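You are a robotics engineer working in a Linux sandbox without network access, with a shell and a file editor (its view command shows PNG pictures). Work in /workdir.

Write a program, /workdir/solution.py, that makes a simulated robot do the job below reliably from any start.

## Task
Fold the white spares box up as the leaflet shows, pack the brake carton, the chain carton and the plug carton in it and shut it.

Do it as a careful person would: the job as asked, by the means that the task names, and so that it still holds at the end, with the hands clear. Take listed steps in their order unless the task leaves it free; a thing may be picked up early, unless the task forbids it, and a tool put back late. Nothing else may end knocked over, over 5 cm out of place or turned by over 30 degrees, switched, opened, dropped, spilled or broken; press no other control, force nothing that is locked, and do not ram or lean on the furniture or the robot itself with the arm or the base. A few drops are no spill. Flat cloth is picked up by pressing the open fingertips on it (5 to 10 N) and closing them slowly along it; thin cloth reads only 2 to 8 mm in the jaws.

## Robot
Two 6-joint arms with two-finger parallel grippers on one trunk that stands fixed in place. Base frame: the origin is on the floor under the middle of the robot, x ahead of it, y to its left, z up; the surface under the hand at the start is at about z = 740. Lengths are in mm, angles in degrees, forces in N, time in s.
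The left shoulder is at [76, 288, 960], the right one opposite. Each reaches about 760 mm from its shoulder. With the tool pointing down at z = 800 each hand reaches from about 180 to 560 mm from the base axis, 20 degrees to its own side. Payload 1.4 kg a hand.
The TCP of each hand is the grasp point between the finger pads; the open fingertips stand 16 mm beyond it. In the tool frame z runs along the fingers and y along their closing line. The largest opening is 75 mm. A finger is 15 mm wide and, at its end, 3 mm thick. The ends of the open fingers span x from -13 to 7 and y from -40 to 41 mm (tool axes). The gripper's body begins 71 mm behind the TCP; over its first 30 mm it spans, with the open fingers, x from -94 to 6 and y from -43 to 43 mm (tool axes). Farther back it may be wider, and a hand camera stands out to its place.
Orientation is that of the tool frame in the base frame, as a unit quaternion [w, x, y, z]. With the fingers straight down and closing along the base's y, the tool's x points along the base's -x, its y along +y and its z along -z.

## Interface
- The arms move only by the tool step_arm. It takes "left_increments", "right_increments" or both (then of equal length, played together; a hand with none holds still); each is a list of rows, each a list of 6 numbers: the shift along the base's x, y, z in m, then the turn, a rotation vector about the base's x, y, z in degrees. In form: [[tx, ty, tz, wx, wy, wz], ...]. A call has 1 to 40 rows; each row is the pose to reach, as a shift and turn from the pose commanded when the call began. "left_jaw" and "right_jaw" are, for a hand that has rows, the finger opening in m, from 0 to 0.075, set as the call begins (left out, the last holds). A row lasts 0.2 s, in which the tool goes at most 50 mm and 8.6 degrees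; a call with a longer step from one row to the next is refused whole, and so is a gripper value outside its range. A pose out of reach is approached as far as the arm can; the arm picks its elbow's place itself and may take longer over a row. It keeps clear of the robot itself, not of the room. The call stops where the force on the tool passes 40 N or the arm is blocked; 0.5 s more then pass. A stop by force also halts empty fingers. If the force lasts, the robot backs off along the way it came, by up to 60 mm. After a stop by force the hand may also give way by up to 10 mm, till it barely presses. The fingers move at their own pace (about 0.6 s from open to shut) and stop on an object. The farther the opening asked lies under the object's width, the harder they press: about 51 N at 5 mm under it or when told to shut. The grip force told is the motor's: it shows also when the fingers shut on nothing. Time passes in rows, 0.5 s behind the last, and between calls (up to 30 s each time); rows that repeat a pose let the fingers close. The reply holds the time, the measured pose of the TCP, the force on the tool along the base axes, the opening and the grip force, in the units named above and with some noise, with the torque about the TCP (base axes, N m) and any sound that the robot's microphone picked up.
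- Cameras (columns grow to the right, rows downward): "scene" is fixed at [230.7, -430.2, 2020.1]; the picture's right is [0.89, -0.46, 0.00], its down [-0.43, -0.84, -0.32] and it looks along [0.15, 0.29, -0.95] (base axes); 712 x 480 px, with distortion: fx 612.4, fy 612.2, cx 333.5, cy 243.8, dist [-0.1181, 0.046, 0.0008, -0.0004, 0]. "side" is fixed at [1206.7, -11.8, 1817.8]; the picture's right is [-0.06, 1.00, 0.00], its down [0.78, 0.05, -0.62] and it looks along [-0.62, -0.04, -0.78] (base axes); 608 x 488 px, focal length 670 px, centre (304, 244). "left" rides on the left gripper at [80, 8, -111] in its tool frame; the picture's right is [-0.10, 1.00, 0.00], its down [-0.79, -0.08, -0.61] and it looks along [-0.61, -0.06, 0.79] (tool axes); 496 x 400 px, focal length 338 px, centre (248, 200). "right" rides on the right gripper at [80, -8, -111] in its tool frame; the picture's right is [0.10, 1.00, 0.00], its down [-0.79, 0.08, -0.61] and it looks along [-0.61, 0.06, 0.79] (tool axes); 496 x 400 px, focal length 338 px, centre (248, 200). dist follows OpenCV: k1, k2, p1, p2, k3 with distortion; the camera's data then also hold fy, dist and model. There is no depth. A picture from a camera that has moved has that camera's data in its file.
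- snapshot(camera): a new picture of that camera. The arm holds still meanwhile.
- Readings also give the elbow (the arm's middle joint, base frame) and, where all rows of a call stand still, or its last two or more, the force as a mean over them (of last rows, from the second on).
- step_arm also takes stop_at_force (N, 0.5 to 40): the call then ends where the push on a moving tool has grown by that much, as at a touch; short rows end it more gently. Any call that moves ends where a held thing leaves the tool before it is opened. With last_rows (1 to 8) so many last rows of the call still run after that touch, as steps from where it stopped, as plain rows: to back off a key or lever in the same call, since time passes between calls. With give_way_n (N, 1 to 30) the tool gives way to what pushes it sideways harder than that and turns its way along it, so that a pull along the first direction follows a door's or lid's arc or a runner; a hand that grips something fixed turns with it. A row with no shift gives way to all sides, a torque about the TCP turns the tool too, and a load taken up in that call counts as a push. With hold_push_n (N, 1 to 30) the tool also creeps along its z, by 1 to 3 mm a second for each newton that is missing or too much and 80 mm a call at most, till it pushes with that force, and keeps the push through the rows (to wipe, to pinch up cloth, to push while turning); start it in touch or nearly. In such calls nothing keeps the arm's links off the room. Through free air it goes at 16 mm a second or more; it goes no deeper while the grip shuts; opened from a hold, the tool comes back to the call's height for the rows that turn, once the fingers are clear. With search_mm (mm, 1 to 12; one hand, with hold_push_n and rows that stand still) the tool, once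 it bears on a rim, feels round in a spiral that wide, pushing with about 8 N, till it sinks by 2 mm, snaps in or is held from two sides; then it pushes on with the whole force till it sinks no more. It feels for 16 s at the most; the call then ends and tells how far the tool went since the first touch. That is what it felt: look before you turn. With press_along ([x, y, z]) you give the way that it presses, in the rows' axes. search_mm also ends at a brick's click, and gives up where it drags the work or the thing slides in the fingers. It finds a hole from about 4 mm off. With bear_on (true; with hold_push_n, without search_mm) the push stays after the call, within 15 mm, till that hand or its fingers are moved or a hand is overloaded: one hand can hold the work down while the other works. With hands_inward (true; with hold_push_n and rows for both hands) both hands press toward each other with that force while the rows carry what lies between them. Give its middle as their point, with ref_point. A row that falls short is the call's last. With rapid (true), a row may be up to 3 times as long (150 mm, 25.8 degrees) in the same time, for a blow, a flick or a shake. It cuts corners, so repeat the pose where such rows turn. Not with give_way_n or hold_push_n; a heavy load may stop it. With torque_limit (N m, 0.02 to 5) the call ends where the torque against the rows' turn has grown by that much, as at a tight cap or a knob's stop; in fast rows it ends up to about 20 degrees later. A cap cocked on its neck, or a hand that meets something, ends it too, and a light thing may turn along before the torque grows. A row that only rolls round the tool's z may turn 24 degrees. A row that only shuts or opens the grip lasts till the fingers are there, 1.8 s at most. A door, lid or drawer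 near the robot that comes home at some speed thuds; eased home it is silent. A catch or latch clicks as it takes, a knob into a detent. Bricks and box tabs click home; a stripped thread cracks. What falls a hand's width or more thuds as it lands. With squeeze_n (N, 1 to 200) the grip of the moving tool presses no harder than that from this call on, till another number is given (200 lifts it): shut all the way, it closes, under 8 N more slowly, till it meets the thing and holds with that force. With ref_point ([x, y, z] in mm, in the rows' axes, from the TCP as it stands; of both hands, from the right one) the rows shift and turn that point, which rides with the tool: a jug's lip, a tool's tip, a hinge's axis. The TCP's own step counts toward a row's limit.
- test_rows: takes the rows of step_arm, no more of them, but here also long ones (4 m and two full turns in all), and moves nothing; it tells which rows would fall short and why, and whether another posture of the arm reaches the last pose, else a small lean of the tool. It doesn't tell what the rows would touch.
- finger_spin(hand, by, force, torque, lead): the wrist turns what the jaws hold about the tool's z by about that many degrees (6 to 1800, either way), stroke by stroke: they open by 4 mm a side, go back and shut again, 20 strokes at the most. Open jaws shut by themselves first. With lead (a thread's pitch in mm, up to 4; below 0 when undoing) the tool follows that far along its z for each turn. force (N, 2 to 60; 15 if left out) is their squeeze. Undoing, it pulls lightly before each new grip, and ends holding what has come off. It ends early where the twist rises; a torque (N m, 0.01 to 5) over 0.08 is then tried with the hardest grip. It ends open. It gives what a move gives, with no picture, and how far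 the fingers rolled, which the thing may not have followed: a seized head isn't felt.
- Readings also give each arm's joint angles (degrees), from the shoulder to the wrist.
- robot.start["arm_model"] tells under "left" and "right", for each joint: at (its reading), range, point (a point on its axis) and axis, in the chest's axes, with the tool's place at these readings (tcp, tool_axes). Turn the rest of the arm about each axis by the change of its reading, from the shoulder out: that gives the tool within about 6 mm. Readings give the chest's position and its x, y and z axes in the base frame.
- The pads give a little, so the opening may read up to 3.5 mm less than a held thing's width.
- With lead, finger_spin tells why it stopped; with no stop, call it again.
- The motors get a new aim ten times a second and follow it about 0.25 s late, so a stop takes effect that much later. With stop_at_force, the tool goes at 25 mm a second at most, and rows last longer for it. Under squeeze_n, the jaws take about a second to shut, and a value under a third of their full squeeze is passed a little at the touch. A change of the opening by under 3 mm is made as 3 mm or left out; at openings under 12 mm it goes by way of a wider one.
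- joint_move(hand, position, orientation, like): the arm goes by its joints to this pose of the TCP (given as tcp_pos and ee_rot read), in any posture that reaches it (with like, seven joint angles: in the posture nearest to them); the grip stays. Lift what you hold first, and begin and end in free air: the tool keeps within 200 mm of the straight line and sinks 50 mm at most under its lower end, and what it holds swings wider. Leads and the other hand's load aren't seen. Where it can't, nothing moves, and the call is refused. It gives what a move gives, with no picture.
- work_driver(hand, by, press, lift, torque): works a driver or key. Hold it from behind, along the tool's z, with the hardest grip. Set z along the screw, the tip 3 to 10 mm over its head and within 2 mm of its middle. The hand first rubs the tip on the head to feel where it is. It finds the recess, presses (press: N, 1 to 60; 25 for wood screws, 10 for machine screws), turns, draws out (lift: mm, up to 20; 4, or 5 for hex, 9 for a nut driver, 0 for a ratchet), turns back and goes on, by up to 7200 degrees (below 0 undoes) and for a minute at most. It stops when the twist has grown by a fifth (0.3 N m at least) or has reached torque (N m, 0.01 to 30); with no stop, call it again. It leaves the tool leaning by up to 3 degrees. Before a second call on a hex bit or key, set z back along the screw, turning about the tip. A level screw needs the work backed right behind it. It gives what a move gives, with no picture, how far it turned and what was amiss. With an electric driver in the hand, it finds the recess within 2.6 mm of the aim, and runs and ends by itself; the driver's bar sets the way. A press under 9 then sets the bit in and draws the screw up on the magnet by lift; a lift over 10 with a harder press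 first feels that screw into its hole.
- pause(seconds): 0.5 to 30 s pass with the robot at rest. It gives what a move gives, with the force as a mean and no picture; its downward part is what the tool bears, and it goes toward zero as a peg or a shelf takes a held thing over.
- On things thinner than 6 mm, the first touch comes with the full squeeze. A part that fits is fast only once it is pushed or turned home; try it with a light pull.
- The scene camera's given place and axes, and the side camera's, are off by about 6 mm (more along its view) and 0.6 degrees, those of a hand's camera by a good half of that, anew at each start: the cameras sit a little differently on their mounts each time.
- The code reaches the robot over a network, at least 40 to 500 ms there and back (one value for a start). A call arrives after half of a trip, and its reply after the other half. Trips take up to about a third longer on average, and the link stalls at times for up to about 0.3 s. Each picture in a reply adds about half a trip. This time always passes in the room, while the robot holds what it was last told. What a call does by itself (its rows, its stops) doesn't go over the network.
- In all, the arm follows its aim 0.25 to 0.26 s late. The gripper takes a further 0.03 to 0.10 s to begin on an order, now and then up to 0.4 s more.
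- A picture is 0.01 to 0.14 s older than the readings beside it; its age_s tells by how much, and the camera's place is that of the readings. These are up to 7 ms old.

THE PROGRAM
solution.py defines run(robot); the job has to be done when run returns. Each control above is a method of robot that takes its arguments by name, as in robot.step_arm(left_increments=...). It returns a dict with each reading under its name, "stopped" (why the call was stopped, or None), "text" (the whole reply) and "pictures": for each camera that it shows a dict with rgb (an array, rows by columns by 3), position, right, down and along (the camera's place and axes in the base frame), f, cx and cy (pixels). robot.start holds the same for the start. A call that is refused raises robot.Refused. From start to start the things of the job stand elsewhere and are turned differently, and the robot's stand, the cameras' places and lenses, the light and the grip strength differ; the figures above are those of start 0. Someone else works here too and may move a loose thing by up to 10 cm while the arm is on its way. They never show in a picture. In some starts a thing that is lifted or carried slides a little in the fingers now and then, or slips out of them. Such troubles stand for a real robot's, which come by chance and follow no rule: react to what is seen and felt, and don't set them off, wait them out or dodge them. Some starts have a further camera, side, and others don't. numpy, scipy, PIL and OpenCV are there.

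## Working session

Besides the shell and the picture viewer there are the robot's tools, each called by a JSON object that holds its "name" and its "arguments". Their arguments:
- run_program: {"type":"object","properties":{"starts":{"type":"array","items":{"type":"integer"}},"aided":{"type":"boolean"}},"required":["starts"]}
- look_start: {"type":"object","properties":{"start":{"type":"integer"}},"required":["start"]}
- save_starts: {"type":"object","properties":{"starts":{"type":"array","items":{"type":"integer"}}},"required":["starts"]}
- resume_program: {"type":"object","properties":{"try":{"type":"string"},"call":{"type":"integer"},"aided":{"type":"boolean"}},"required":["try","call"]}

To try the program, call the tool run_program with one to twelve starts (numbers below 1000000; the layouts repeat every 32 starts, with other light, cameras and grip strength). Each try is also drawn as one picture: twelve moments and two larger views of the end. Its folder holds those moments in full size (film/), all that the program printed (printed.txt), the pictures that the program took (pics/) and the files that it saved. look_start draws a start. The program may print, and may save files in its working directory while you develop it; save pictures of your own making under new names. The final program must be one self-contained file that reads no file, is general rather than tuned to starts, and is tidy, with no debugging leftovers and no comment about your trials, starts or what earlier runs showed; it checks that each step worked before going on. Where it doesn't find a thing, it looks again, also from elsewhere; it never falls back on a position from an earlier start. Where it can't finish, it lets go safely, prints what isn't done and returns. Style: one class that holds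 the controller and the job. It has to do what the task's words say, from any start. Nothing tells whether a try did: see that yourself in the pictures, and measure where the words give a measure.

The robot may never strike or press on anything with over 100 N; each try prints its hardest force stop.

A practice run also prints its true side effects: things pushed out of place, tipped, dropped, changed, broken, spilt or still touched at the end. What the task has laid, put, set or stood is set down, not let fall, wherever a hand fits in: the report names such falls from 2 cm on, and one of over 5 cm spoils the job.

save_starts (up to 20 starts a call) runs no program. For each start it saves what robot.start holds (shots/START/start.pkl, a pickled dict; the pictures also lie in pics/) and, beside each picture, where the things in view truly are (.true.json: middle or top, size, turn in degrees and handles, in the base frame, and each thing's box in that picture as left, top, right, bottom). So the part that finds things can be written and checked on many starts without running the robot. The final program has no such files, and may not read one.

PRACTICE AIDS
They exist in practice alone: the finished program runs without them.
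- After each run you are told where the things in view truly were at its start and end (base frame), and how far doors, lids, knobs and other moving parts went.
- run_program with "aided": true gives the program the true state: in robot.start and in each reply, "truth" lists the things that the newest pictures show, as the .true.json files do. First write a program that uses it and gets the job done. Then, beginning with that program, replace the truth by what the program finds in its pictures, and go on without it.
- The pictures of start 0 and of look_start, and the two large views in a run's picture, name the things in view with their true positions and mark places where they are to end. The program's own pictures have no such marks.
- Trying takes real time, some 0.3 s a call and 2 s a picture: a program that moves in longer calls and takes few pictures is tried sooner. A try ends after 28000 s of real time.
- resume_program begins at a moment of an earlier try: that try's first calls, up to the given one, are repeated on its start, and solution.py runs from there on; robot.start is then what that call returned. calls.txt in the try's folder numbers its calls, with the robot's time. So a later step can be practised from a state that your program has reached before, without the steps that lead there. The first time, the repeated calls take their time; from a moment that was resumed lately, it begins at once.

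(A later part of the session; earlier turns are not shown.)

View /tmp/a.png

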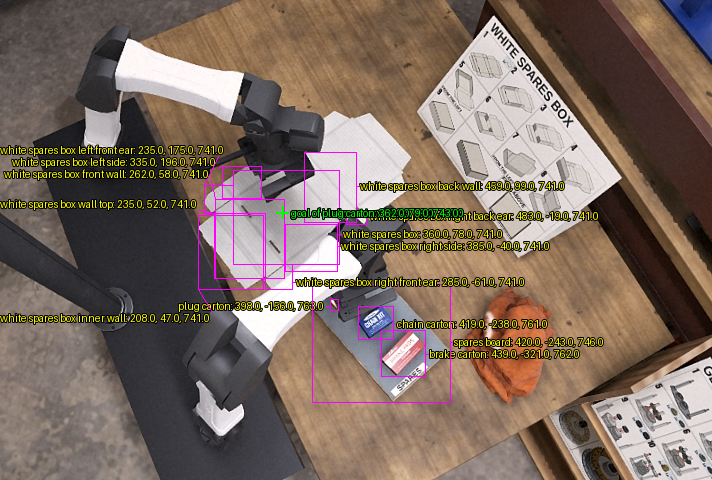

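```bash
cd /workdir; wc dev/*.py; cat dev/a_geo.py dev/d_core.py
```

```text
  171   856  6859 dev/a_geo.py
  190  1368 10023 dev/b_pic.py
   81   379  4620 dev/base.py
   72   501  3758 dev/c_arm.py
  228  1277 11084 dev/d_core.py
   29    72  1552 dev/e1.py
   18    48   888 dev/e2.py
   24    56  1291 dev/e3.py
   14    40   796 dev/e4.py
   15    45  1210 dev/e5.py
  268  1609 13920 dev/e_job1.py
   83   526  4545 dev/e_job2.py
   76   492  4169 dev/e_job3.py
  129   648  6395 dev/e_job4.py
  354  2206 16941 dev/geo.py
   46   317  2249 dev/solver.py
    1     0     1 dev/x0.py
   12    17   386 dev/x1.py
    8    23   405 dev/x2.py
   18    58   916 dev/x3.py
   61   330  4340 dev/z_dev.py
 1898 10868 96348 total
from types import SimpleNamespace

import cv2
import numpy as np
from scipy import ndimage
from scipy.spatial import cKDTree
from scipy.spatial.transform import Rotation

TABLE = 740.0
CARD = 3.0
EX, EY, EZ = np.eye(3)


# ---------------------------------------------------------------- geometry

def vec(*values):
    return np.array(values, float)


def unit(v):
    return v / np.linalg.norm(v, axis=-1, keepdims=True)


def turn(axis, degrees):
    x, y, z = unit(np.asarray(axis, float))
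    cross, angle = np.array([[0, -z, y], [z, 0, -x], [-y, x, 0]]), np.radians(degrees)
    return np.eye(3) + np.sin(angle) * cross + (1 - np.cos(angle)) * cross @ cross


def rotvec(matrix):
    return Rotation.from_matrix(matrix).as_rotvec(degrees=True)


def matrix(degrees):
    return Rotation.from_rotvec(np.array(degrees, float), degrees=True).as_matrix()


def from_quaternion(q):
    return Rotation.from_quat([*q[1:], q[0]]).as_matrix()


def polar(degrees):
    return vec(np.cos(np.radians(degrees)), np.sin(np.radians(degrees)), 0)


def bearing(v):
    return np.degrees(np.arctan2(v[1], v[0]))


def wrap(degrees):
    return (degrees + 180) % 360 - 180


def tool(heading=0.0, pitch=0.0, roll=0.0):
    """Tool axes. The hand's front faces the heading; the fingers point down, by pitch to the front, by roll to its left."""
    return turn(EZ, heading) @ turn(EY, -pitch) @ turn(EX, roll) @ np.diag([-1.0, 1.0, -1.0])


# ---------------------------------------------------------------- the blank
# Box frame: origin under the middle of the floor, x to the right, y to the lid, z up.

def mirrored(points):
    return [(-x, y) for x, y in points]


def symmetric(points):
    return points + mirrored(points)[::-1]


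def blank_panels():
    """name: (parent, a point of the crease, direction from the crease into the panel, convex outline)."""
    panels = {
        'floor': (None, (0, 0), (0, 1), symmetric([(96.5, -76.5), (96.5, 76.5)])),
        'front': ('floor', (0, -76.5), (0, -1), symmetric([(96.5, -124.5), (96.5, -76.5)])),
        'top': ('front', (0, -124.5), (0, -1), symmetric([(93.5, -130.8), (93.5, -124.5)])),
        'inner': ('top', (0, -130.8), (0, -1), symmetric([(91, -178), (93.5, -130.8)])),
        'back': ('floor', (0, 76.5), (0, 1), symmetric([(96.5, 76.5), (96.5, 124.8)])),
        'lid': ('back', (0, 124.8), (0, 1), symmetric([(92.7, 124.8), (92.7, 268)])),
        'flap': ('lid', (0, 268), (0, 1), symmetric([(86, 268), (76, 308)])),
    }
    for side, sign in (('left', -1), ('right', 1)):
        flip = mirrored if sign < 0 else list
        panels[side + ' side'] = ('floor', (sign * 96.5, 0), (sign, 0),
                                  flip([(96.5, -73.5), (144.5, -73.5), (144.5, 73.5), (96.5, 73.5)]))
        panels[side + ' front ear'] = (side + ' side', (0, -73.5), (0, -1),
                                       flip([(100, -73.5), (100, -133.5), (133, -133.5), (143, -113), (143, -73.5)]))
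        panels[side + ' back ear'] = (side + ' side', (0, 73.5), (0, 1),
                                      flip([(100, 73.5), (143, 73.5), (143, 109), (133, 128.5), (100, 128.5)]))
        panels[side + ' wing'] = ('lid', (sign * 92.7, 0), (sign, 0),
                                  flip([(92.7, 130.5), (100, 132.5), (109, 139), (116, 147), (125, 161), (132.5, 176),
                                        (132.5, 245), (92.7, 261)]))
    return panels


PANELS = blank_panels()
CREASES = [name for name in PANELS if name != 'floor']


def anticlockwise(points):
    points = np.array(points, float)
    return points if cv2.contourArea(points.astype(np.float32), True) > 0 else points[::-1]


OUTLINES = {name: anticlockwise(panel[3]) for name, panel in PANELS.items()}


def within(outline, xy, margin=0.0):
    """Which of the flat points lie within a convex anticlockwise outline."""
    along = unit(np.roll(outline, -1, 0) - outline)
    outward = np.stack([along[:, 1], -along[:, 0]], 1)
    return (xy @ outward.T - (outline * outward).sum(1) < margin).all(-1)


def rim_samples(step=5.0):
    """Points on the rims of all panels: panel, flat place, outward direction, whether the rim is a cut, whether a slot's."""
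    rims = [(name, outline, 1) for name, outline in OUTLINES.items()]
    for sign in (-1, 1):
        slot = [(sign * 35, -72.7), (sign * 71.5, -72.7), (sign * 71.5, -68.3), (sign * 35, -68.3)]
        rims.append(('floor', anticlockwise(slot), -1))
    rows = []
    for name, outline, facing in rims:
        for a, b in zip(outline, np.roll(outline, -1, 0)):
            count = max(1, round(np.linalg.norm(b - a) / step))
            along = unit(b - a)
            outward = facing * vec(along[1], -along[0])
            for share in (np.arange(count) + 0.5) / count:
                point = a + share * (b - a)
                cut = facing < 0 or not any(within(o, point + outward) for o in OUTLINES.values())
                if name == 'inner' and outward[1] < -0.9 and 36 < abs(point[0]) < 70:
                    point = point + CARD * outward
                rows.append((list(PANELS).index(name), *point, *outward, cut, facing < 0))
    rows = np.array(rows, float)
    flat = np.zeros((len(rows), 1))
    return rows[:, 0].astype(int), np.hstack([rows[:, 1:3], flat]), np.hstack([rows[:, 3:5], flat]), rows[:, 5] > 0, rows[:, 6] > 0


RIM_PANEL, RIM_POINT, RIM_OUT, RIM_CUT, RIM_SLOT = rim_samples()


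def panel_frames(angles):
    """For each panel the rotation and shift that take its flat mid-plane into the box frame."""
    frames = {}
    for name, (parent, point, inward, _) in PANELS.items():
        if parent is None:
            frames[name] = np.eye(3), vec(0, 0, CARD / 2)
            continue
        rot, shift = frames[parent]
        fold, point = turn(np.cross(vec(*inward, 0), EZ), angles[name]), vec(*point, 0)
        frames[name] = rot @ fold, shift + rot @ (point - fold @ point)
    return frames


def card_points(angles):
    """Points all over the card (box frame)."""
    grid = np.mgrid[-140:141:20, -170:301:20, 0:1].reshape(3, -1).T
    return np.vstack([np.vstack([RIM_POINT[RIM_PANEL == i][::2], grid[within(OUTLINES[name], grid[:, :2])]]) @ rot.T + shift
                      for i, (name, (rot, shift)) in enumerate(panel_frames(angles).items())])


def card_depth(frames, eye, rays):
    """Per panel, at how many ray lengths from the eye each ray meets it (infinite where it does not)."""
    depths = []
    for name, (rot, shift) in frames.items():
        origin, along = (eye - shift) @ rot, rays @ rot
        origin[2] -= np.sign(origin[2]) * CARD / 2
        reach = -origin[2] / np.where(np.abs(along[:, 2]) < 1e-9, 1e-9, along[:, 2])
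        hit = within(OUTLINES[name], origin[:2] + reach[:, None] * along[:, :2], 0.3) & (reach > 0)
        depths.append(np.where(hit, reach, np.inf))
    return np.array(depths)


# ---------------------------------------------------------------- the job

HANDS = ('left', 'right')
OTHER = {'left': 'right', 'right': 'left'}
TWISTS = {'left': (-80, 80), 'right': (-100, 95)}
ERRORS = {'left': slice(0, 14), 'right': slice(14, 28)}
PLACE = slice(28, 31)
PARKED = {'left': (vec(280, 480, 1000), tool(40)), 'right': (vec(280, -450, 1000), tool(-30))}
SIDES = ('left side', 'right side')
SHUT_FINGERS = np.array([(x, sign * y, z) for x, y, z in ((6, 3, 0), (-6, 3, 0), (6, 9, -21), (-24, 6, -21)) for sign in (-1, 1)], float)
WALL = 48.0
SQUARE = 4.0
BOARD = vec(160, 280)
NEAR, FAR = 235.0, 672.0
OPEN = 75.0
DOWN = [0, 0, -1]


class Unfinished(Exception):
    pass


class BoxFolder:
    def __init__(self, robot):
        self.robot, self.reply = robot, robot.start
        self.arms = {hand: arm_of(robot.start, hand) for hand in HANDS}
        self.state = np.zeros(31)
        self.covariance = np.diag(np.r_[ERROR_SPREAD, ERROR_SPREAD, 15, 15, 3] ** 2)
        self.angles = dict.fromkeys(CREASES, 0.0)
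        self.doubts = dict.fromkeys(CREASES, 0.0)
        self.mounts = {hand: [] for hand in HANDS}
        self.strain = {}
        self.aims = {hand: self.pose(hand) for hand in HANDS}

    # ------------------------------------------------------------ readings

    def call(self, control, **arguments):
        reply = getattr(self.robot, control)(**arguments)
        self.reply = {**self.reply, **reply}
        return reply

    def read_pose(self, hand):
        return vec(*self.reply[hand + '_tcp_pos']), from_quaternion(self.reply[hand + '_ee_rot'])

    def joints(self, hand):
        return vec(*self.reply[hand + '_joint angles'])[JOINTS]

    def pose(self, hand, state=None):
        """Where the hand truly is, as far as its errors are known."""
        place, rot = self.read_pose(hand)
        shift, tilt = hand_error(self.arms[hand], self.joints(hand), (self.state if state is None else state)[ERRORS[hand]])
        return place + shift, tilt @ rot

    def as_read(self, hand, pose):
        """What the hand reads when it truly is at a pose."""
        arm, errors = self.arms[hand], self.state[ERRORS[hand]]
        shift, tilt = hand_error(arm, inverse(arm, pose)[0] - errors[:6], errors)
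        return pose[0] - shift, tilt.T @ pose[1]

    def leeway(self, hand, pose):
        return inverse(self.arms[hand], self.as_read(hand, pose))[1]

    def reaches(self, hand, pose, margin=3.0):
        return self.leeway(hand, pose) > margin

    def width(self, hand):
        return self.reply[hand + '_width']

    def force(self, hand):
        return vec(*self.reply[hand + '_contact_force'])

    # ------------------------------------------------------------ the box

    def blank(self, state=None):
        x, y, yaw = (self.state if state is None else state)[PLACE]
        return SimpleNamespace(rot=turn(EZ, yaw), origin=vec(x, y, TABLE), angles=dict(self.angles))

    def world(self, point):
        blank = self.blank()
        return blank.origin + blank.rot @ vec(*point)

    def at(self, point, axes, finger=0.0):
        """The pose that puts a fingertip (finger: its place along the tool's y) at a point; all in the box frame."""
        return self.world(point - axes @ vec(0, finger, TIP)), self.blank().rot @ axes

    def tip(self, hand, finger=0.0):
        """Where a fingertip is, in the box frame."""
        blank, (place, rot) = self.blank(), self.pose(hand)
        return (place + rot @ vec(0, finger, TIP) - blank.origin) @ blank.rot

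    def disturbed(self, shift=4.0, angle=2.0):
        self.covariance[PLACE, PLACE] += np.diag(vec(shift, shift, angle) ** 2)

    def expect(self, doubt, angles):
        self.angles.update(angles)
        self.doubts.update(dict.fromkeys(angles, doubt))

    # ------------------------------------------------------------ moving

    def move(self, hand, *poses, speed=40.0, spin=8.0, rest=0, jaw=None, **options):
        """Lead a hand through true poses (speed and spin per row); tells whether it was stopped."""
        keys = [self.as_read(hand, pose) for pose in (self.aims[hand], *poses)]
        rows = []
        for (place, rot), (next_place, next_rot) in zip(keys, keys[1:]):
            swing = rotvec(next_rot @ rot.T)
            count = int(np.ceil(max(np.linalg.norm(next_place - place) / speed, np.linalg.norm(swing) / spin, 0.01)))
            rows += [(place + share * (next_place - place), matrix(share * swing) @ rot) for share in np.arange(1, count + 1) / count]
        rows += [keys[-1]] * rest
        if jaw is not None:
            options[hand + '_jaw'] = float(np.clip(jaw, 0, OPEN)) / 1000
        place, rot = keys[0]
        for first in range(0, len(rows), 40):
            part = rows[first:first + 40]
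            options[hand + '_increments'] = [[*map(float, (p - place) / 1000), *map(float, rotvec(r @ rot.T))] for p, r in part]
            reply = self.call('step_arm', **options)
            if reply['stopped'] or 'out of reach' in reply['text']:
                self.aims[hand] = self.pose(hand)
                return True
            place, rot = part[-1]
        if 'hold_push_n' in options:
            self.aims[hand] = self.pose(hand)
        elif poses:
            self.aims[hand] = poses[-1]
        return False

    def allowed(self, hand, poses):
        """Whether the robot would lead a hand through these poses."""
        (place, rot), *keys = (self.as_read(hand, pose) for pose in (self.aims[hand], *poses))
        rows = [[*map(float, (p - place) / 1000), *map(float, rotvec(r @ rot.T))] for p, r in keys]
        return 'short' not in self.call('test_rows', **{hand + '_increments': rows})['text']

    def settle(self, hand, pose, within=1.0, tries=3):
        """Bring a free hand to a pose by its readings; tells how far off it stays."""
        for attempt in range(tries + 1):
            now = self.pose(hand)
            miss = max(np.linalg.norm(pose[0] - now[0]), np.linalg.norm(rotvec(pose[1] @ now[1].T)))
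            if miss < within or attempt == tries:
                break
            self.aims[hand] = now
            if self.move(hand, pose):
                return miss
        self.aims[hand] = pose
        return miss

    def steer(self, hand, poses, jaws=None, most=12.0):
        """Lead a hand through poses one by one, and make up at each for what it trails (by most at the most)."""
        ahead = np.zeros(3)
        for pose, jaw in zip(poses, jaws or [None] * len(poses)):
            place, rot = self.aims[hand]
            wanted = ahead + 0.8 * (place - self.pose(hand)[0])
            wanted *= most / max(most, np.linalg.norm(wanted))
            self.aims[hand], ahead = (place - wanted + ahead, rot), wanted
            if self.move(hand, pose, speed=6, spin=4, jaw=jaw):
                ahead = np.zeros(3)
                if self.move(hand, pose, speed=6, spin=4, jaw=jaw):
                    return True
            self.log('steer', hand, finger=self.width(hand) / 2)
        self.aims[hand] = self.aims[hand][0] + ahead, self.aims[hand][1]
        return False

    # ------------------------------------------------------------ looking

    def hand_view(self, hand):
        """A new picture of a hand's camera, put where the camera truly is."""
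        view = view_of(self.call('snapshot', camera=hand)['pictures'][hand])
        read_place, read_rot = self.read_pose(hand)
        width = self.width(hand)
        if width > 40 and len(self.mounts[hand]) < 9:
            offset = mount_offset(view, read_place, read_rot, width)
            self.mounts[hand] += [] if offset is None else [offset]
        place, rot = self.pose(hand)
        mount = np.median(self.mounts[hand], 0) if self.mounts[hand] else np.zeros(3)
        view.eye = place + rot @ ((view.eye - read_place) @ read_rot + mount)
        view.axes = rot @ read_rot.T @ view.axes
        for owner in HANDS:
            place, rot = self.pose(owner)
            bodies = [finger_body(self.width(owner), sign) for sign in (-1, 1)] + [PALM] + ([] if owner == hand else [WRIST])
            for body in bodies:
                points = place + body @ rot.T
                if owner == hand or ((points - view.eye) @ view.axes[:, 2]).min() > 20:
                    hide(view, points, 6)
        return view

    def look(self, hand, guesses=({},)):
        """Fit the box in a hand's picture, and learn from it the box's place, its creases and the hand's errors."""
        view = self.hand_view(hand)
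        place, rot = self.pose(hand)
        self.covariance[ERRORS[hand], ERRORS[hand]] += np.diag(np.r_[np.zeros(3), np.full(3, 0.1), np.zeros(5), np.full(3, 0.3)] ** 2)
        used = np.r_[ERRORS[hand], PLACE]

        def misfit(state, seen):
            blank, (hand_place, hand_rot) = self.blank(state), self.pose(hand, state)
            in_box = blank.origin + blank.rot @ seen.rot.T @ (place - seen.origin)
            return np.r_[rotvec(hand_rot @ rot.T @ seen.rot @ blank.rot.T), hand_place - in_box]

        def slopes(state, seen):
            result, now = np.zeros((6, len(state))), misfit(state, seen)
            for i in used:
                result[:, i] = (misfit(state + 0.01 * np.eye(len(state))[i], seen) - now) / 0.01
            return result

        slope = slopes(self.state, self.blank())
        spread = 1.5 * np.sqrt(np.diag(slope @ self.covariance @ slope.T)) + vec(1, 1, 1, 2, 2, 2)
        loose = {name: doubt for name, doubt in self.doubts.items() if doubt > 0}
        fit = fit_blank(view, self.blank(), place, spread, loose, guesses)
        self.report(hand, view, fit)
        if fit is None or fit.found < 25 or fit.share < 0.6:
            return None
        noise = fit.covariance[:6, :6] + np.diag(vec(0.15, 0.15, 0.15, 0.4, 0.4, 0.4) ** 2)
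        state, miss = self.state, misfit(self.state, fit.blank)
        surprise = miss @ np.linalg.solve(slope @ self.covariance @ slope.T + noise, miss)
        if surprise > 15:
            self.disturbed(0.5 * np.linalg.norm(miss[3:5]), 0.5 * abs(miss[2]))
            noise = noise * max(1.0, miss @ np.linalg.solve(slope @ self.covariance @ slope.T + noise, miss) / 10)
        for _ in range(2):
            gain = self.covariance @ slope.T @ np.linalg.inv(slope @ self.covariance @ slope.T + noise)
            state = self.state - gain @ (misfit(state, fit.blank) + slope @ (self.state - state))
            last, slope = slope, slopes(state, fit.blank)
        aims = {owner: self.as_read(owner, self.aims[owner]) for owner in HANDS}
        self.state, self.covariance = state, self.covariance - gain @ last @ self.covariance
        for owner, (aim_place, aim_rot) in aims.items():
            shift, tilt = hand_error(self.arms[owner], self.joints(owner), state[ERRORS[owner]])
            self.aims[owner] = aim_place + shift, tilt @ aim_rot
        for name, variance in zip(loose, np.diag(fit.covariance)[6:]):
            if fit.support[name] >= 4:
                self.angles[name], self.doubts[name] = fit.blank.angles[name], max(np.sqrt(variance), 3.0)
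        return fit
```

```bash
cd /workdir; cat dev/e_job1.py dev/e_job2.py
```

```text
    def radial(self, hand, place):
        return bearing(place - self.arms[hand].points[0])

    def leaning(self, hand, place, rot, least=0, most=50):
        """The pose with the least forward lean about the fingertips at which the hand reaches a place."""
        tip, poses = place + TIP * rot[:, 2], []
        for lean in range(least, most + 1, 5):
            leaned = turn(polar(self.radial(hand, place) - 90), lean) @ rot
            poses.append((tip - TIP * leaned[:, 2], leaned))
        return max(poses, key=lambda pose: min(self.leeway(hand, pose), 11))

    def way_over(self, hand, pose, height):
        """Poses that lead a hand to above a pose, with the fingertips no lower than height."""
        def raised(place, rot):
            return self.leaning(hand, place + EZ * max(0.0, TABLE + height + TIP - place[2]), rot)

        way = [raised(*self.aims[hand]), raised(*pose)]
        twists = [wrap(bearing(-rot[:, 0]) - self.radial(hand, place)) for place, rot in way]
        if abs(twists[0] - twists[1]) > 100:
            middle = (way[0][0] + way[1][0]) / 2
            way.insert(1, self.leaning(hand, middle, tool(self.radial(hand, middle) + np.mean(twists))))
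        return way

    def travel(self, hand, pose, height=110.0, jaw=None):
        return self.move(hand, *self.way_over(hand, pose, height), pose, jaw=jaw, squeeze_n=200)

    def study(self, hand, spot=(0, 0, 0)):
        """Look at a spot of the box in several postures, to learn the hand's errors."""
        centre = self.world(spot)
        heading = self.radial(hand, centre)
        for height, back, pitch, roll in ((140, 40, 0, 0), (95, 20, 10, 30), (95, 20, 10, -30), (90, 0, 35, 0)):
            rot = tool(heading, pitch, roll)
            place = centre + height * EZ - back * polar(heading) - TIP * rot[:, 2]
            self.travel(hand, self.leaning(hand, place, rot), height=90, jaw=OPEN)
            self.look(hand)

    def lift_off(self, hand, rise=30.0, **options):
        """Take a pressing hand up into free air, where its readings tell its aim again."""
        place, rot = self.aims[hand]
        place = place - self.strain.pop(hand, 0)
        self.move(hand, (place, rot), (place + rise * EZ, rot), speed=15, **options)
        self.aims[hand] = self.pose(hand)

    def survey(self, hand, spot=(-60, 0), guesses=({},)):
        """Look at the box from above a spot and, if that fails, from higher up."""
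        for rise in (50, 130):
            place = self.world((*spot, self.clear_height() + rise + TIP))
            self.travel(hand, self.leaning(hand, place, tool(self.radial(hand, place))), height=self.clear_height() + 15, jaw=OPEN)
            if self.look(hand, guesses):
                return
            self.disturbed(25, 6)
            self.doubts = {name: 1.5 * doubt for name, doubt in self.doubts.items()}
        raise Unfinished('the box is lost from sight')

    def check(self, hand, guesses=({},)):
        """Look at the box from where the hand is and, if that fails, from above its middle."""
        if not self.look(hand, guesses):
            self.disturbed(15, 4)
            self.survey(hand, guesses=guesses)

    # ------------------------------------------------------------ the side walls

    def astride(self, name, side, pitch=0.0):
        """Poses of jaws that stand across the crease of a side wall.

        The function returned takes a point (out from the crease, up from the table), the roll of the hand in the sense
        of the fold, and which place between the fingertips (out from their middle) is to be at that point."""
        _, point, outward, _ = PANELS[name]
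        outward = vec(*outward, 0)
        upright = tool(bearing(outward) - 90 * side, pitch)

        def pose(out, up, roll=0.0, finger=0.0):
            return self.at(vec(*point, 0) + out * outward + up * EZ, turn(np.cross(outward, EZ), roll) @ upright, side * finger)
        return pose

    def best_astride(self, hand, name, level, furthest):
        """The way to stand across a crease that rolls furthest from a level roll, and how far that is."""
        choices = []
        for side in (1, -1):
            for pitch in (0, 12, -12, 24, -24):
                pose, reached = self.astride(name, side, pitch), None
                for roll in np.linspace(level, furthest, 6):
                    if not self.reaches(hand, pose(18, 12, roll)):
                        break
                    reached = roll
                if reached is not None:
                    choices.append((abs(reached - level) - 0.2 * abs(pitch), reached, pose))
        if not choices:
            raise Unfinished(f'the {name} is out of reach')
        return max(choices, key=lambda choice: choice[0])[1:]

    def prise_up(self, hand, name):
        """One fingertip pins the floor at the crease, the other takes the wall's edge, and the hand rolls the wall up."""
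        roll, pose = self.best_astride(hand, name, -3, 36)
        self.travel(hand, pose(10, 70), height=70, jaw=OPEN)
        self.check(hand)
        span = WALL * np.cos(np.radians(self.angles[name]))
        press = dict(hold_push_n=23, bear_on=True, press_along=DOWN)
        self.move(hand, pose(span / 2, 25, -2.7), pose(span / 2, 6, -2.7), speed=20, jaw=span + 12, squeeze_n=200)
        self.settle(hand, pose(span / 2, 6, -2.7))
        self.move(hand, pose(span / 2, -8, -2.7), speed=2, stop_at_force=5)
        self.move(hand, rest=1, jaw=span)
        self.move(hand, rest=5, **press)
        self.move(hand, rest=1, jaw=10, squeeze_n=13, **press)
        self.log('squeeze', hand)
        place, rot = self.aims[hand]
        outward = self.blank().rot @ vec(*PANELS[name][2], 0)
        pivot = place + TIP * rot[:, 2] - outward * (self.width(hand) / 2 + 3)

        def rolled(angle):
            swing = turn(np.cross(outward, EZ), angle)
            return pivot + swing @ (place - pivot) - (3 + 0.2 * angle) * outward, swing @ rot

        self.move(hand, *map(rolled, np.linspace(0, roll + 3, 6)), speed=6, spin=3, **press)
        self.call('pause', seconds=1.5)
        self.log(f'roll {roll:.0f}', hand)
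        self.lift_off(hand, 40, jaw=self.width(hand) + 12, squeeze_n=200)
        self.move(hand, pose(0, 90), jaw=OPEN)
        before = self.angles[name]
        self.expect(10, {name: before + 12})
        self.disturbed(10, 4)
        self.check(hand, ({}, {name: before}))

    def pinch(self, hand, name, pose, roll):
        """Take a raised side wall by its faces; the hand's roll sets the wall at 90 degrees plus roll."""
        wall, across, fingers = (polar(angle)[:2] for angle in (self.angles[name], roll, 90 + roll))
        skew = 24 * wall @ across
        jaw = abs(skew) + 19
        middle = 24 * wall + (0, CARD / 2) + skew / 2 * across
        middle = middle + fingers * max(0.0, 4 - middle[1] + jaw / 2 * abs(across[1])) / fingers[1]
        self.travel(hand, pose(*middle + 60 * fingers, roll), height=self.clear_height(), jaw=jaw)
        self.move(hand, pose(*middle + 28 * fingers, roll))
        self.settle(hand, pose(*middle + 28 * fingers, roll), within=1.5)
        self.move(hand, pose(*middle, roll), speed=10)
        self.move(hand, rest=1, jaw=0, squeeze_n=200)
        self.log('pinched', hand)
        self.disturbed(3, 2)
        return 0.2 < self.width(hand) < 7

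    @staticmethod
    def wall_grip(roll):
        """Where the fingertips hold a side wall (out from its crease, up from the table)."""
        return 22 * polar(90 + roll)[:2] + (0, CARD / 2 - 1)

    def swing_wall(self, hand, pose, start, end):
        self.move(hand, *(pose(*self.wall_grip(roll), roll) for roll in np.linspace(start, end, 6)), spin=6)

    def release_wall(self, hand, name, pose, roll, angle):
        self.move(hand, rest=1, jaw=44, squeeze_n=200)
        self.move(hand, pose(*self.wall_grip(roll) + 40 * polar(90 + roll)[:2], roll), pose(0, 100), jaw=44)
        self.move(hand, rest=1, jaw=OPEN)
        self.log('let go')
        self.expect(12, {name: angle})
        self.disturbed(6, 3)
        self.check(hand, ({}, {name: angle - 25}))

    def bend_wall(self, name):
        """Pinch a raised side wall and bend it far over, so that it springs back to square."""
        start, pose = float(np.clip(self.angles[name] - 70, -32, 0)), self.astride(name, -PANELS[name][2][0])
        held = self.pinch('left', name, pose, start)
        if held:
            self.swing_wall('left', pose, start, 62)
            self.call('pause', seconds=2)
            self.settle('left', pose(*self.wall_grip(62), 62), within=2, tries=1)
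            self.call('pause', seconds=4)
            self.log(f'over {start:.0f}', 'left')
            self.swing_wall('left', pose, 62, 0)
            self.expect(10, {ear: -12 for ear in CREASES if PANELS[ear][0] == name})
        self.release_wall('left', name, pose, 0 if held else start, 87 if held else self.angles[name])

    # ------------------------------------------------------------ moving the box

    def clearance(self, points, place, far):
        """How far the box at a place (x, y, yaw) keeps from the board and from the borders of the free table."""
        points = vec(*place[:2], 0) + points[points[:, 2] < 45] @ turn(EZ, place[2]).T
        on_board = np.abs((points - self.board.centre) @ turn(EZ, self.board.yaw))[:, :2] - BOARD / 2
        return min(on_board.max(1).min(), far - points[:, 0].max(), points[:, 0].min() - 125, 640 - points[:, 1].max())

    def free_place(self, x, y, yaw):
        """The place nearest to the given one, further to the left, that is clear of the board."""
        points = card_points(self.angles)
        return next((vec(x, y + extra, yaw) for extra in range(0, 160, 5) if self.clearance(points, (x, y + extra, yaw), 2000) > 18),
                    vec(x, y + 160, yaw))

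    def way_to(self, goal):
        """Places that lead the box to a goal over the free table."""
        points, start = card_points(self.angles), self.state[PLACE].copy()
        far = max(FAR + 20, (start[0] + (points @ turn(EZ, start[2]).T)[:, 0]).max() + 15)
        first = self.clearance(points, start, far)

        def through(*stops):
            stops = [start, *stops, goal]
            return np.vstack([np.linspace(a, b, 2 + int(np.abs((b - a) * (0.04, 0.04, 0.15)).max()))[1:] for a, b in zip(stops, stops[1:])])

        def cost(way):
            tight = min(self.clearance(points, place, far) for place in way)
            return 50 * max(0.0, min(first, 15) - tight) + np.linalg.norm(np.diff(np.vstack([start, way])[:, :2], axis=0), axis=1).sum()

        ways = [through()]
        for x in (310, 350, 390, 430):
            for y in (170, 230, 290):
                ways += [through(vec(x, y, start[2])), through(vec(x, y, start[2]), vec(x, y, goal[2]))]
        return min(ways, key=cost)

    def slide(self, hand, way):
        """Slide the box along places; the wall in the hand is lifted a little meanwhile."""
        blank, (place, rot) = self.blank(), self.pose(hand)
        self.aims[hand] = place, rot

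        def held(rise):
            swing = self.blank().rot @ blank.rot.T
            return self.blank().origin + swing @ (place - blank.origin) + rise * EZ, swing @ rot

        poses = [held(10), *(held(10) for self.state[PLACE] in way)]
        self.move(hand, *poses, speed=20, spin=5)
        self.settle(hand, poses[-1], within=3, tries=2)
        self.move(hand, held(1))
        self.log(f'carried {self.state[PLACE]}', hand)

    def carry(self, hand, goal, walls=SIDES, sides=(1, -1)):
        """Take the box by a raised side wall and slide it to a goal (x, y, yaw), with new grips as the wrist needs them."""
        for _ in range(4):
            if np.abs((self.state[PLACE] - goal) / (15, 15, 6)).max() < 1:
                return
            way, start, choices = self.way_to(goal), self.state[PLACE].copy(), []
            for name in walls:
                roll = float(np.clip(self.angles[name] - 70, -32, SQUARE))
                for side, pitch in ((side, pitch) for side in sides for pitch in (0, 20, -20) if self.angles[name] > 18):
                    pose = self.astride(name, side, pitch)
                    if not self.reaches(hand, pose(*self.wall_grip(roll), roll)):
                        continue
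                    poses = []
                    for self.state[PLACE] in way:
                        poses.append(pose(*self.wall_grip(SQUARE), SQUARE))
                        if not self.reaches(hand, poses[-1]) or poses[-1][0][0] < NEAR:
                            poses.pop()
                            break
                    self.state[PLACE] = start
                    choices.append((len(poses) - abs(pitch) / 30, name, pose, roll, poses))
            _, name, pose, roll, poses = max(choices, key=lambda choice: choice[0], default=(0, 0, 0, 0, []))
            if not poses:
                raise Unfinished('the box cannot be moved to where both hands reach it')
            if self.pinch(hand, name, pose, roll):
                self.swing_wall(hand, pose, roll, SQUARE)
                roll = SQUARE
                self.slide(hand, way[:len(poses)])
            self.release_wall(hand, name, pose, roll, max(self.angles[name], 40))

    def clear_height(self):
        """A height at which the fingertips pass over the box."""
        return 30 + card_points(self.angles)[:, 2].max()

    def raise_side(self, name):
        for _ in range(9):
            if self.angles[name] > 27:
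                return
            self.prise_up('left', name)
        raise Unfinished(f'the {name} does not come up')

    def fold_sides(self):
        self.raise_side('left side')
        self.carry('left', self.free_place(350, 255, -78))
        for name in SIDES:
            self.raise_side(name)
            for _ in range(3):
                if self.angles[name] < 83:
                    self.bend_wall(name)

    # ------------------------------------------------------------ one hand pins the card

    def park(self, hand):
        self.travel(hand, PARKED[hand], height=self.clear_height() + 30)

    def press(self, hand, force, rows):
        """Build up a force (base axes) on what the fingertips touch, and keep it."""
        self.strain[hand] = give(self.arms[hand], self.joints(hand), force)
        way = unit(self.strain[hand])
        self.move(hand, rest=rows, hold_push_n=float(force @ way), bear_on=True, press_along=way.tolist())

    def pin(self, hand, spot, lean, toward, twist, force=15):
        """Press a spot of the card on the table with the shut fingertips, and keep it pressed.

        The fingers lean toward, and the hand is twisted to, bearings that count from the arm's own."""
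        tip = self.world((*spot, CARD))
        radial = self.radial(hand, tip)
        rot = turn(polar(radial + toward - 90), lean) @ tool(radial + twist)
        place = tip - TIP * rot[:, 2]
        self.travel(hand, (place + (self.clear_height() - CARD) * EZ, rot), height=self.clear_height() + 20, jaw=0)
        self.settle(hand, self.aims[hand], within=3, tries=1)
        self.move(hand, (place + 12 * EZ, rot), speed=20)
        self.move(hand, (place - 20 * EZ, rot), speed=4, stop_at_force=6)
        self.press(hand, -force * EZ, 8)
        self.log('pinned', hand)
        self.disturbed(8, 2)

    def unpin(self, hand):
        self.lift_off(hand, 35)
        self.disturbed(6, 2)
        self.park(hand)

    # ------------------------------------------------------------ the ears

    def ear_pose(self, hand, name, style, angle, rise=0.0):
        """The pose in which a hand's shut fingers stand behind an ear that is folded to an angle.

        As far as the wrist lets it, the hand's front faces the ear's end (facing 1) or its crease (-1)."""
        (_, point, outward, _), (facing, twists, lean, roll) = PANELS[name], style
        (rot, shift), (square, _) = (panel_frames({**self.angles, name: a})[name] for a in (angle, 90))
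        touch = self.world(rot @ vec(np.sign(OUTLINES[name][0, 0]) * 143, point[1] + 42 * outward[1], -CARD / 2) + shift)
        along, square, inward = (self.blank().rot @ v for v in (rot @ vec(*outward, 0), square @ vec(*outward, 0), rot[:, 2]))
        radial = self.radial(hand, touch)
        twist = wrap(bearing(square) + 90 - 90 * facing - radial) + wrap(bearing(along) - bearing(square))
        axes = turn(polar(radial), roll) @ tool(radial + np.clip(twist, *twists))
        _, axes = self.leaning(hand, touch - 12 * inward + (rise - 5) * EZ, axes, lean)
        corners = SHUT_FINGERS @ axes.T
        lead = corners[np.argmax(corners @ inward)]
        tip = touch - (lead @ inward) * inward - 0.5 * (lead @ along) * along + (rise - 21) * EZ
        return tip - TIP * axes[:, 2], axes

    def fold_ear(self, hand, name, style, view):
        """Sweep an ear round far past square, so that it stays folded; the other hand holds the box."""
        def behind(angle, rise=0.0):
            return self.ear_pose(hand, name, style, angle, rise)

        self.survey(hand, view)
        start, wall = self.angles[name] - 20, PANELS[name][0]
        self.travel(hand, behind(start, 40), height=90, jaw=0)
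        self.settle(hand, behind(start, 40), within=2, tries=2)
        self.move(hand, behind(start, -6), speed=15)
        self.log('ear start', hand)
        self.move(hand, *(behind(angle, np.interp(angle, (60, 120), (-6, 0))) for angle in np.linspace(start, 146, 11)), speed=15)
        self.settle(hand, behind(146), within=2, tries=1)
        self.call('pause', seconds=4)
        self.log('ear over', hand, OTHER[hand])
        self.move(hand, behind(120), behind(100), behind(80, 10), behind(70, 75), speed=20)
        self.expect(12, {name: 78})
        self.expect(5, {wall: self.angles[wall]})
        self.disturbed(6, 2)
        self.survey(hand, view, ({}, {name: 45}))
        self.log('ear done')

    def fold_front_ears(self):
        for name, place, view in (('left front ear', (455, 240, -15), (0, -140)), ('right front ear', (410, 245, -37), (50, -130))):
            self.carry('left', self.free_place(*place), ['left side'])
            if not self.mounts['right']:
                self.park('left')
                self.study('right', (10, -125, 0))
            self.pin('left', (0, 50), 15, -90, -30, 18)
            self.fold_ear('right', name, (-1, (-100, 95), 20, 0), view)
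            self.park('right')
            self.lift_off('left', 35)
```

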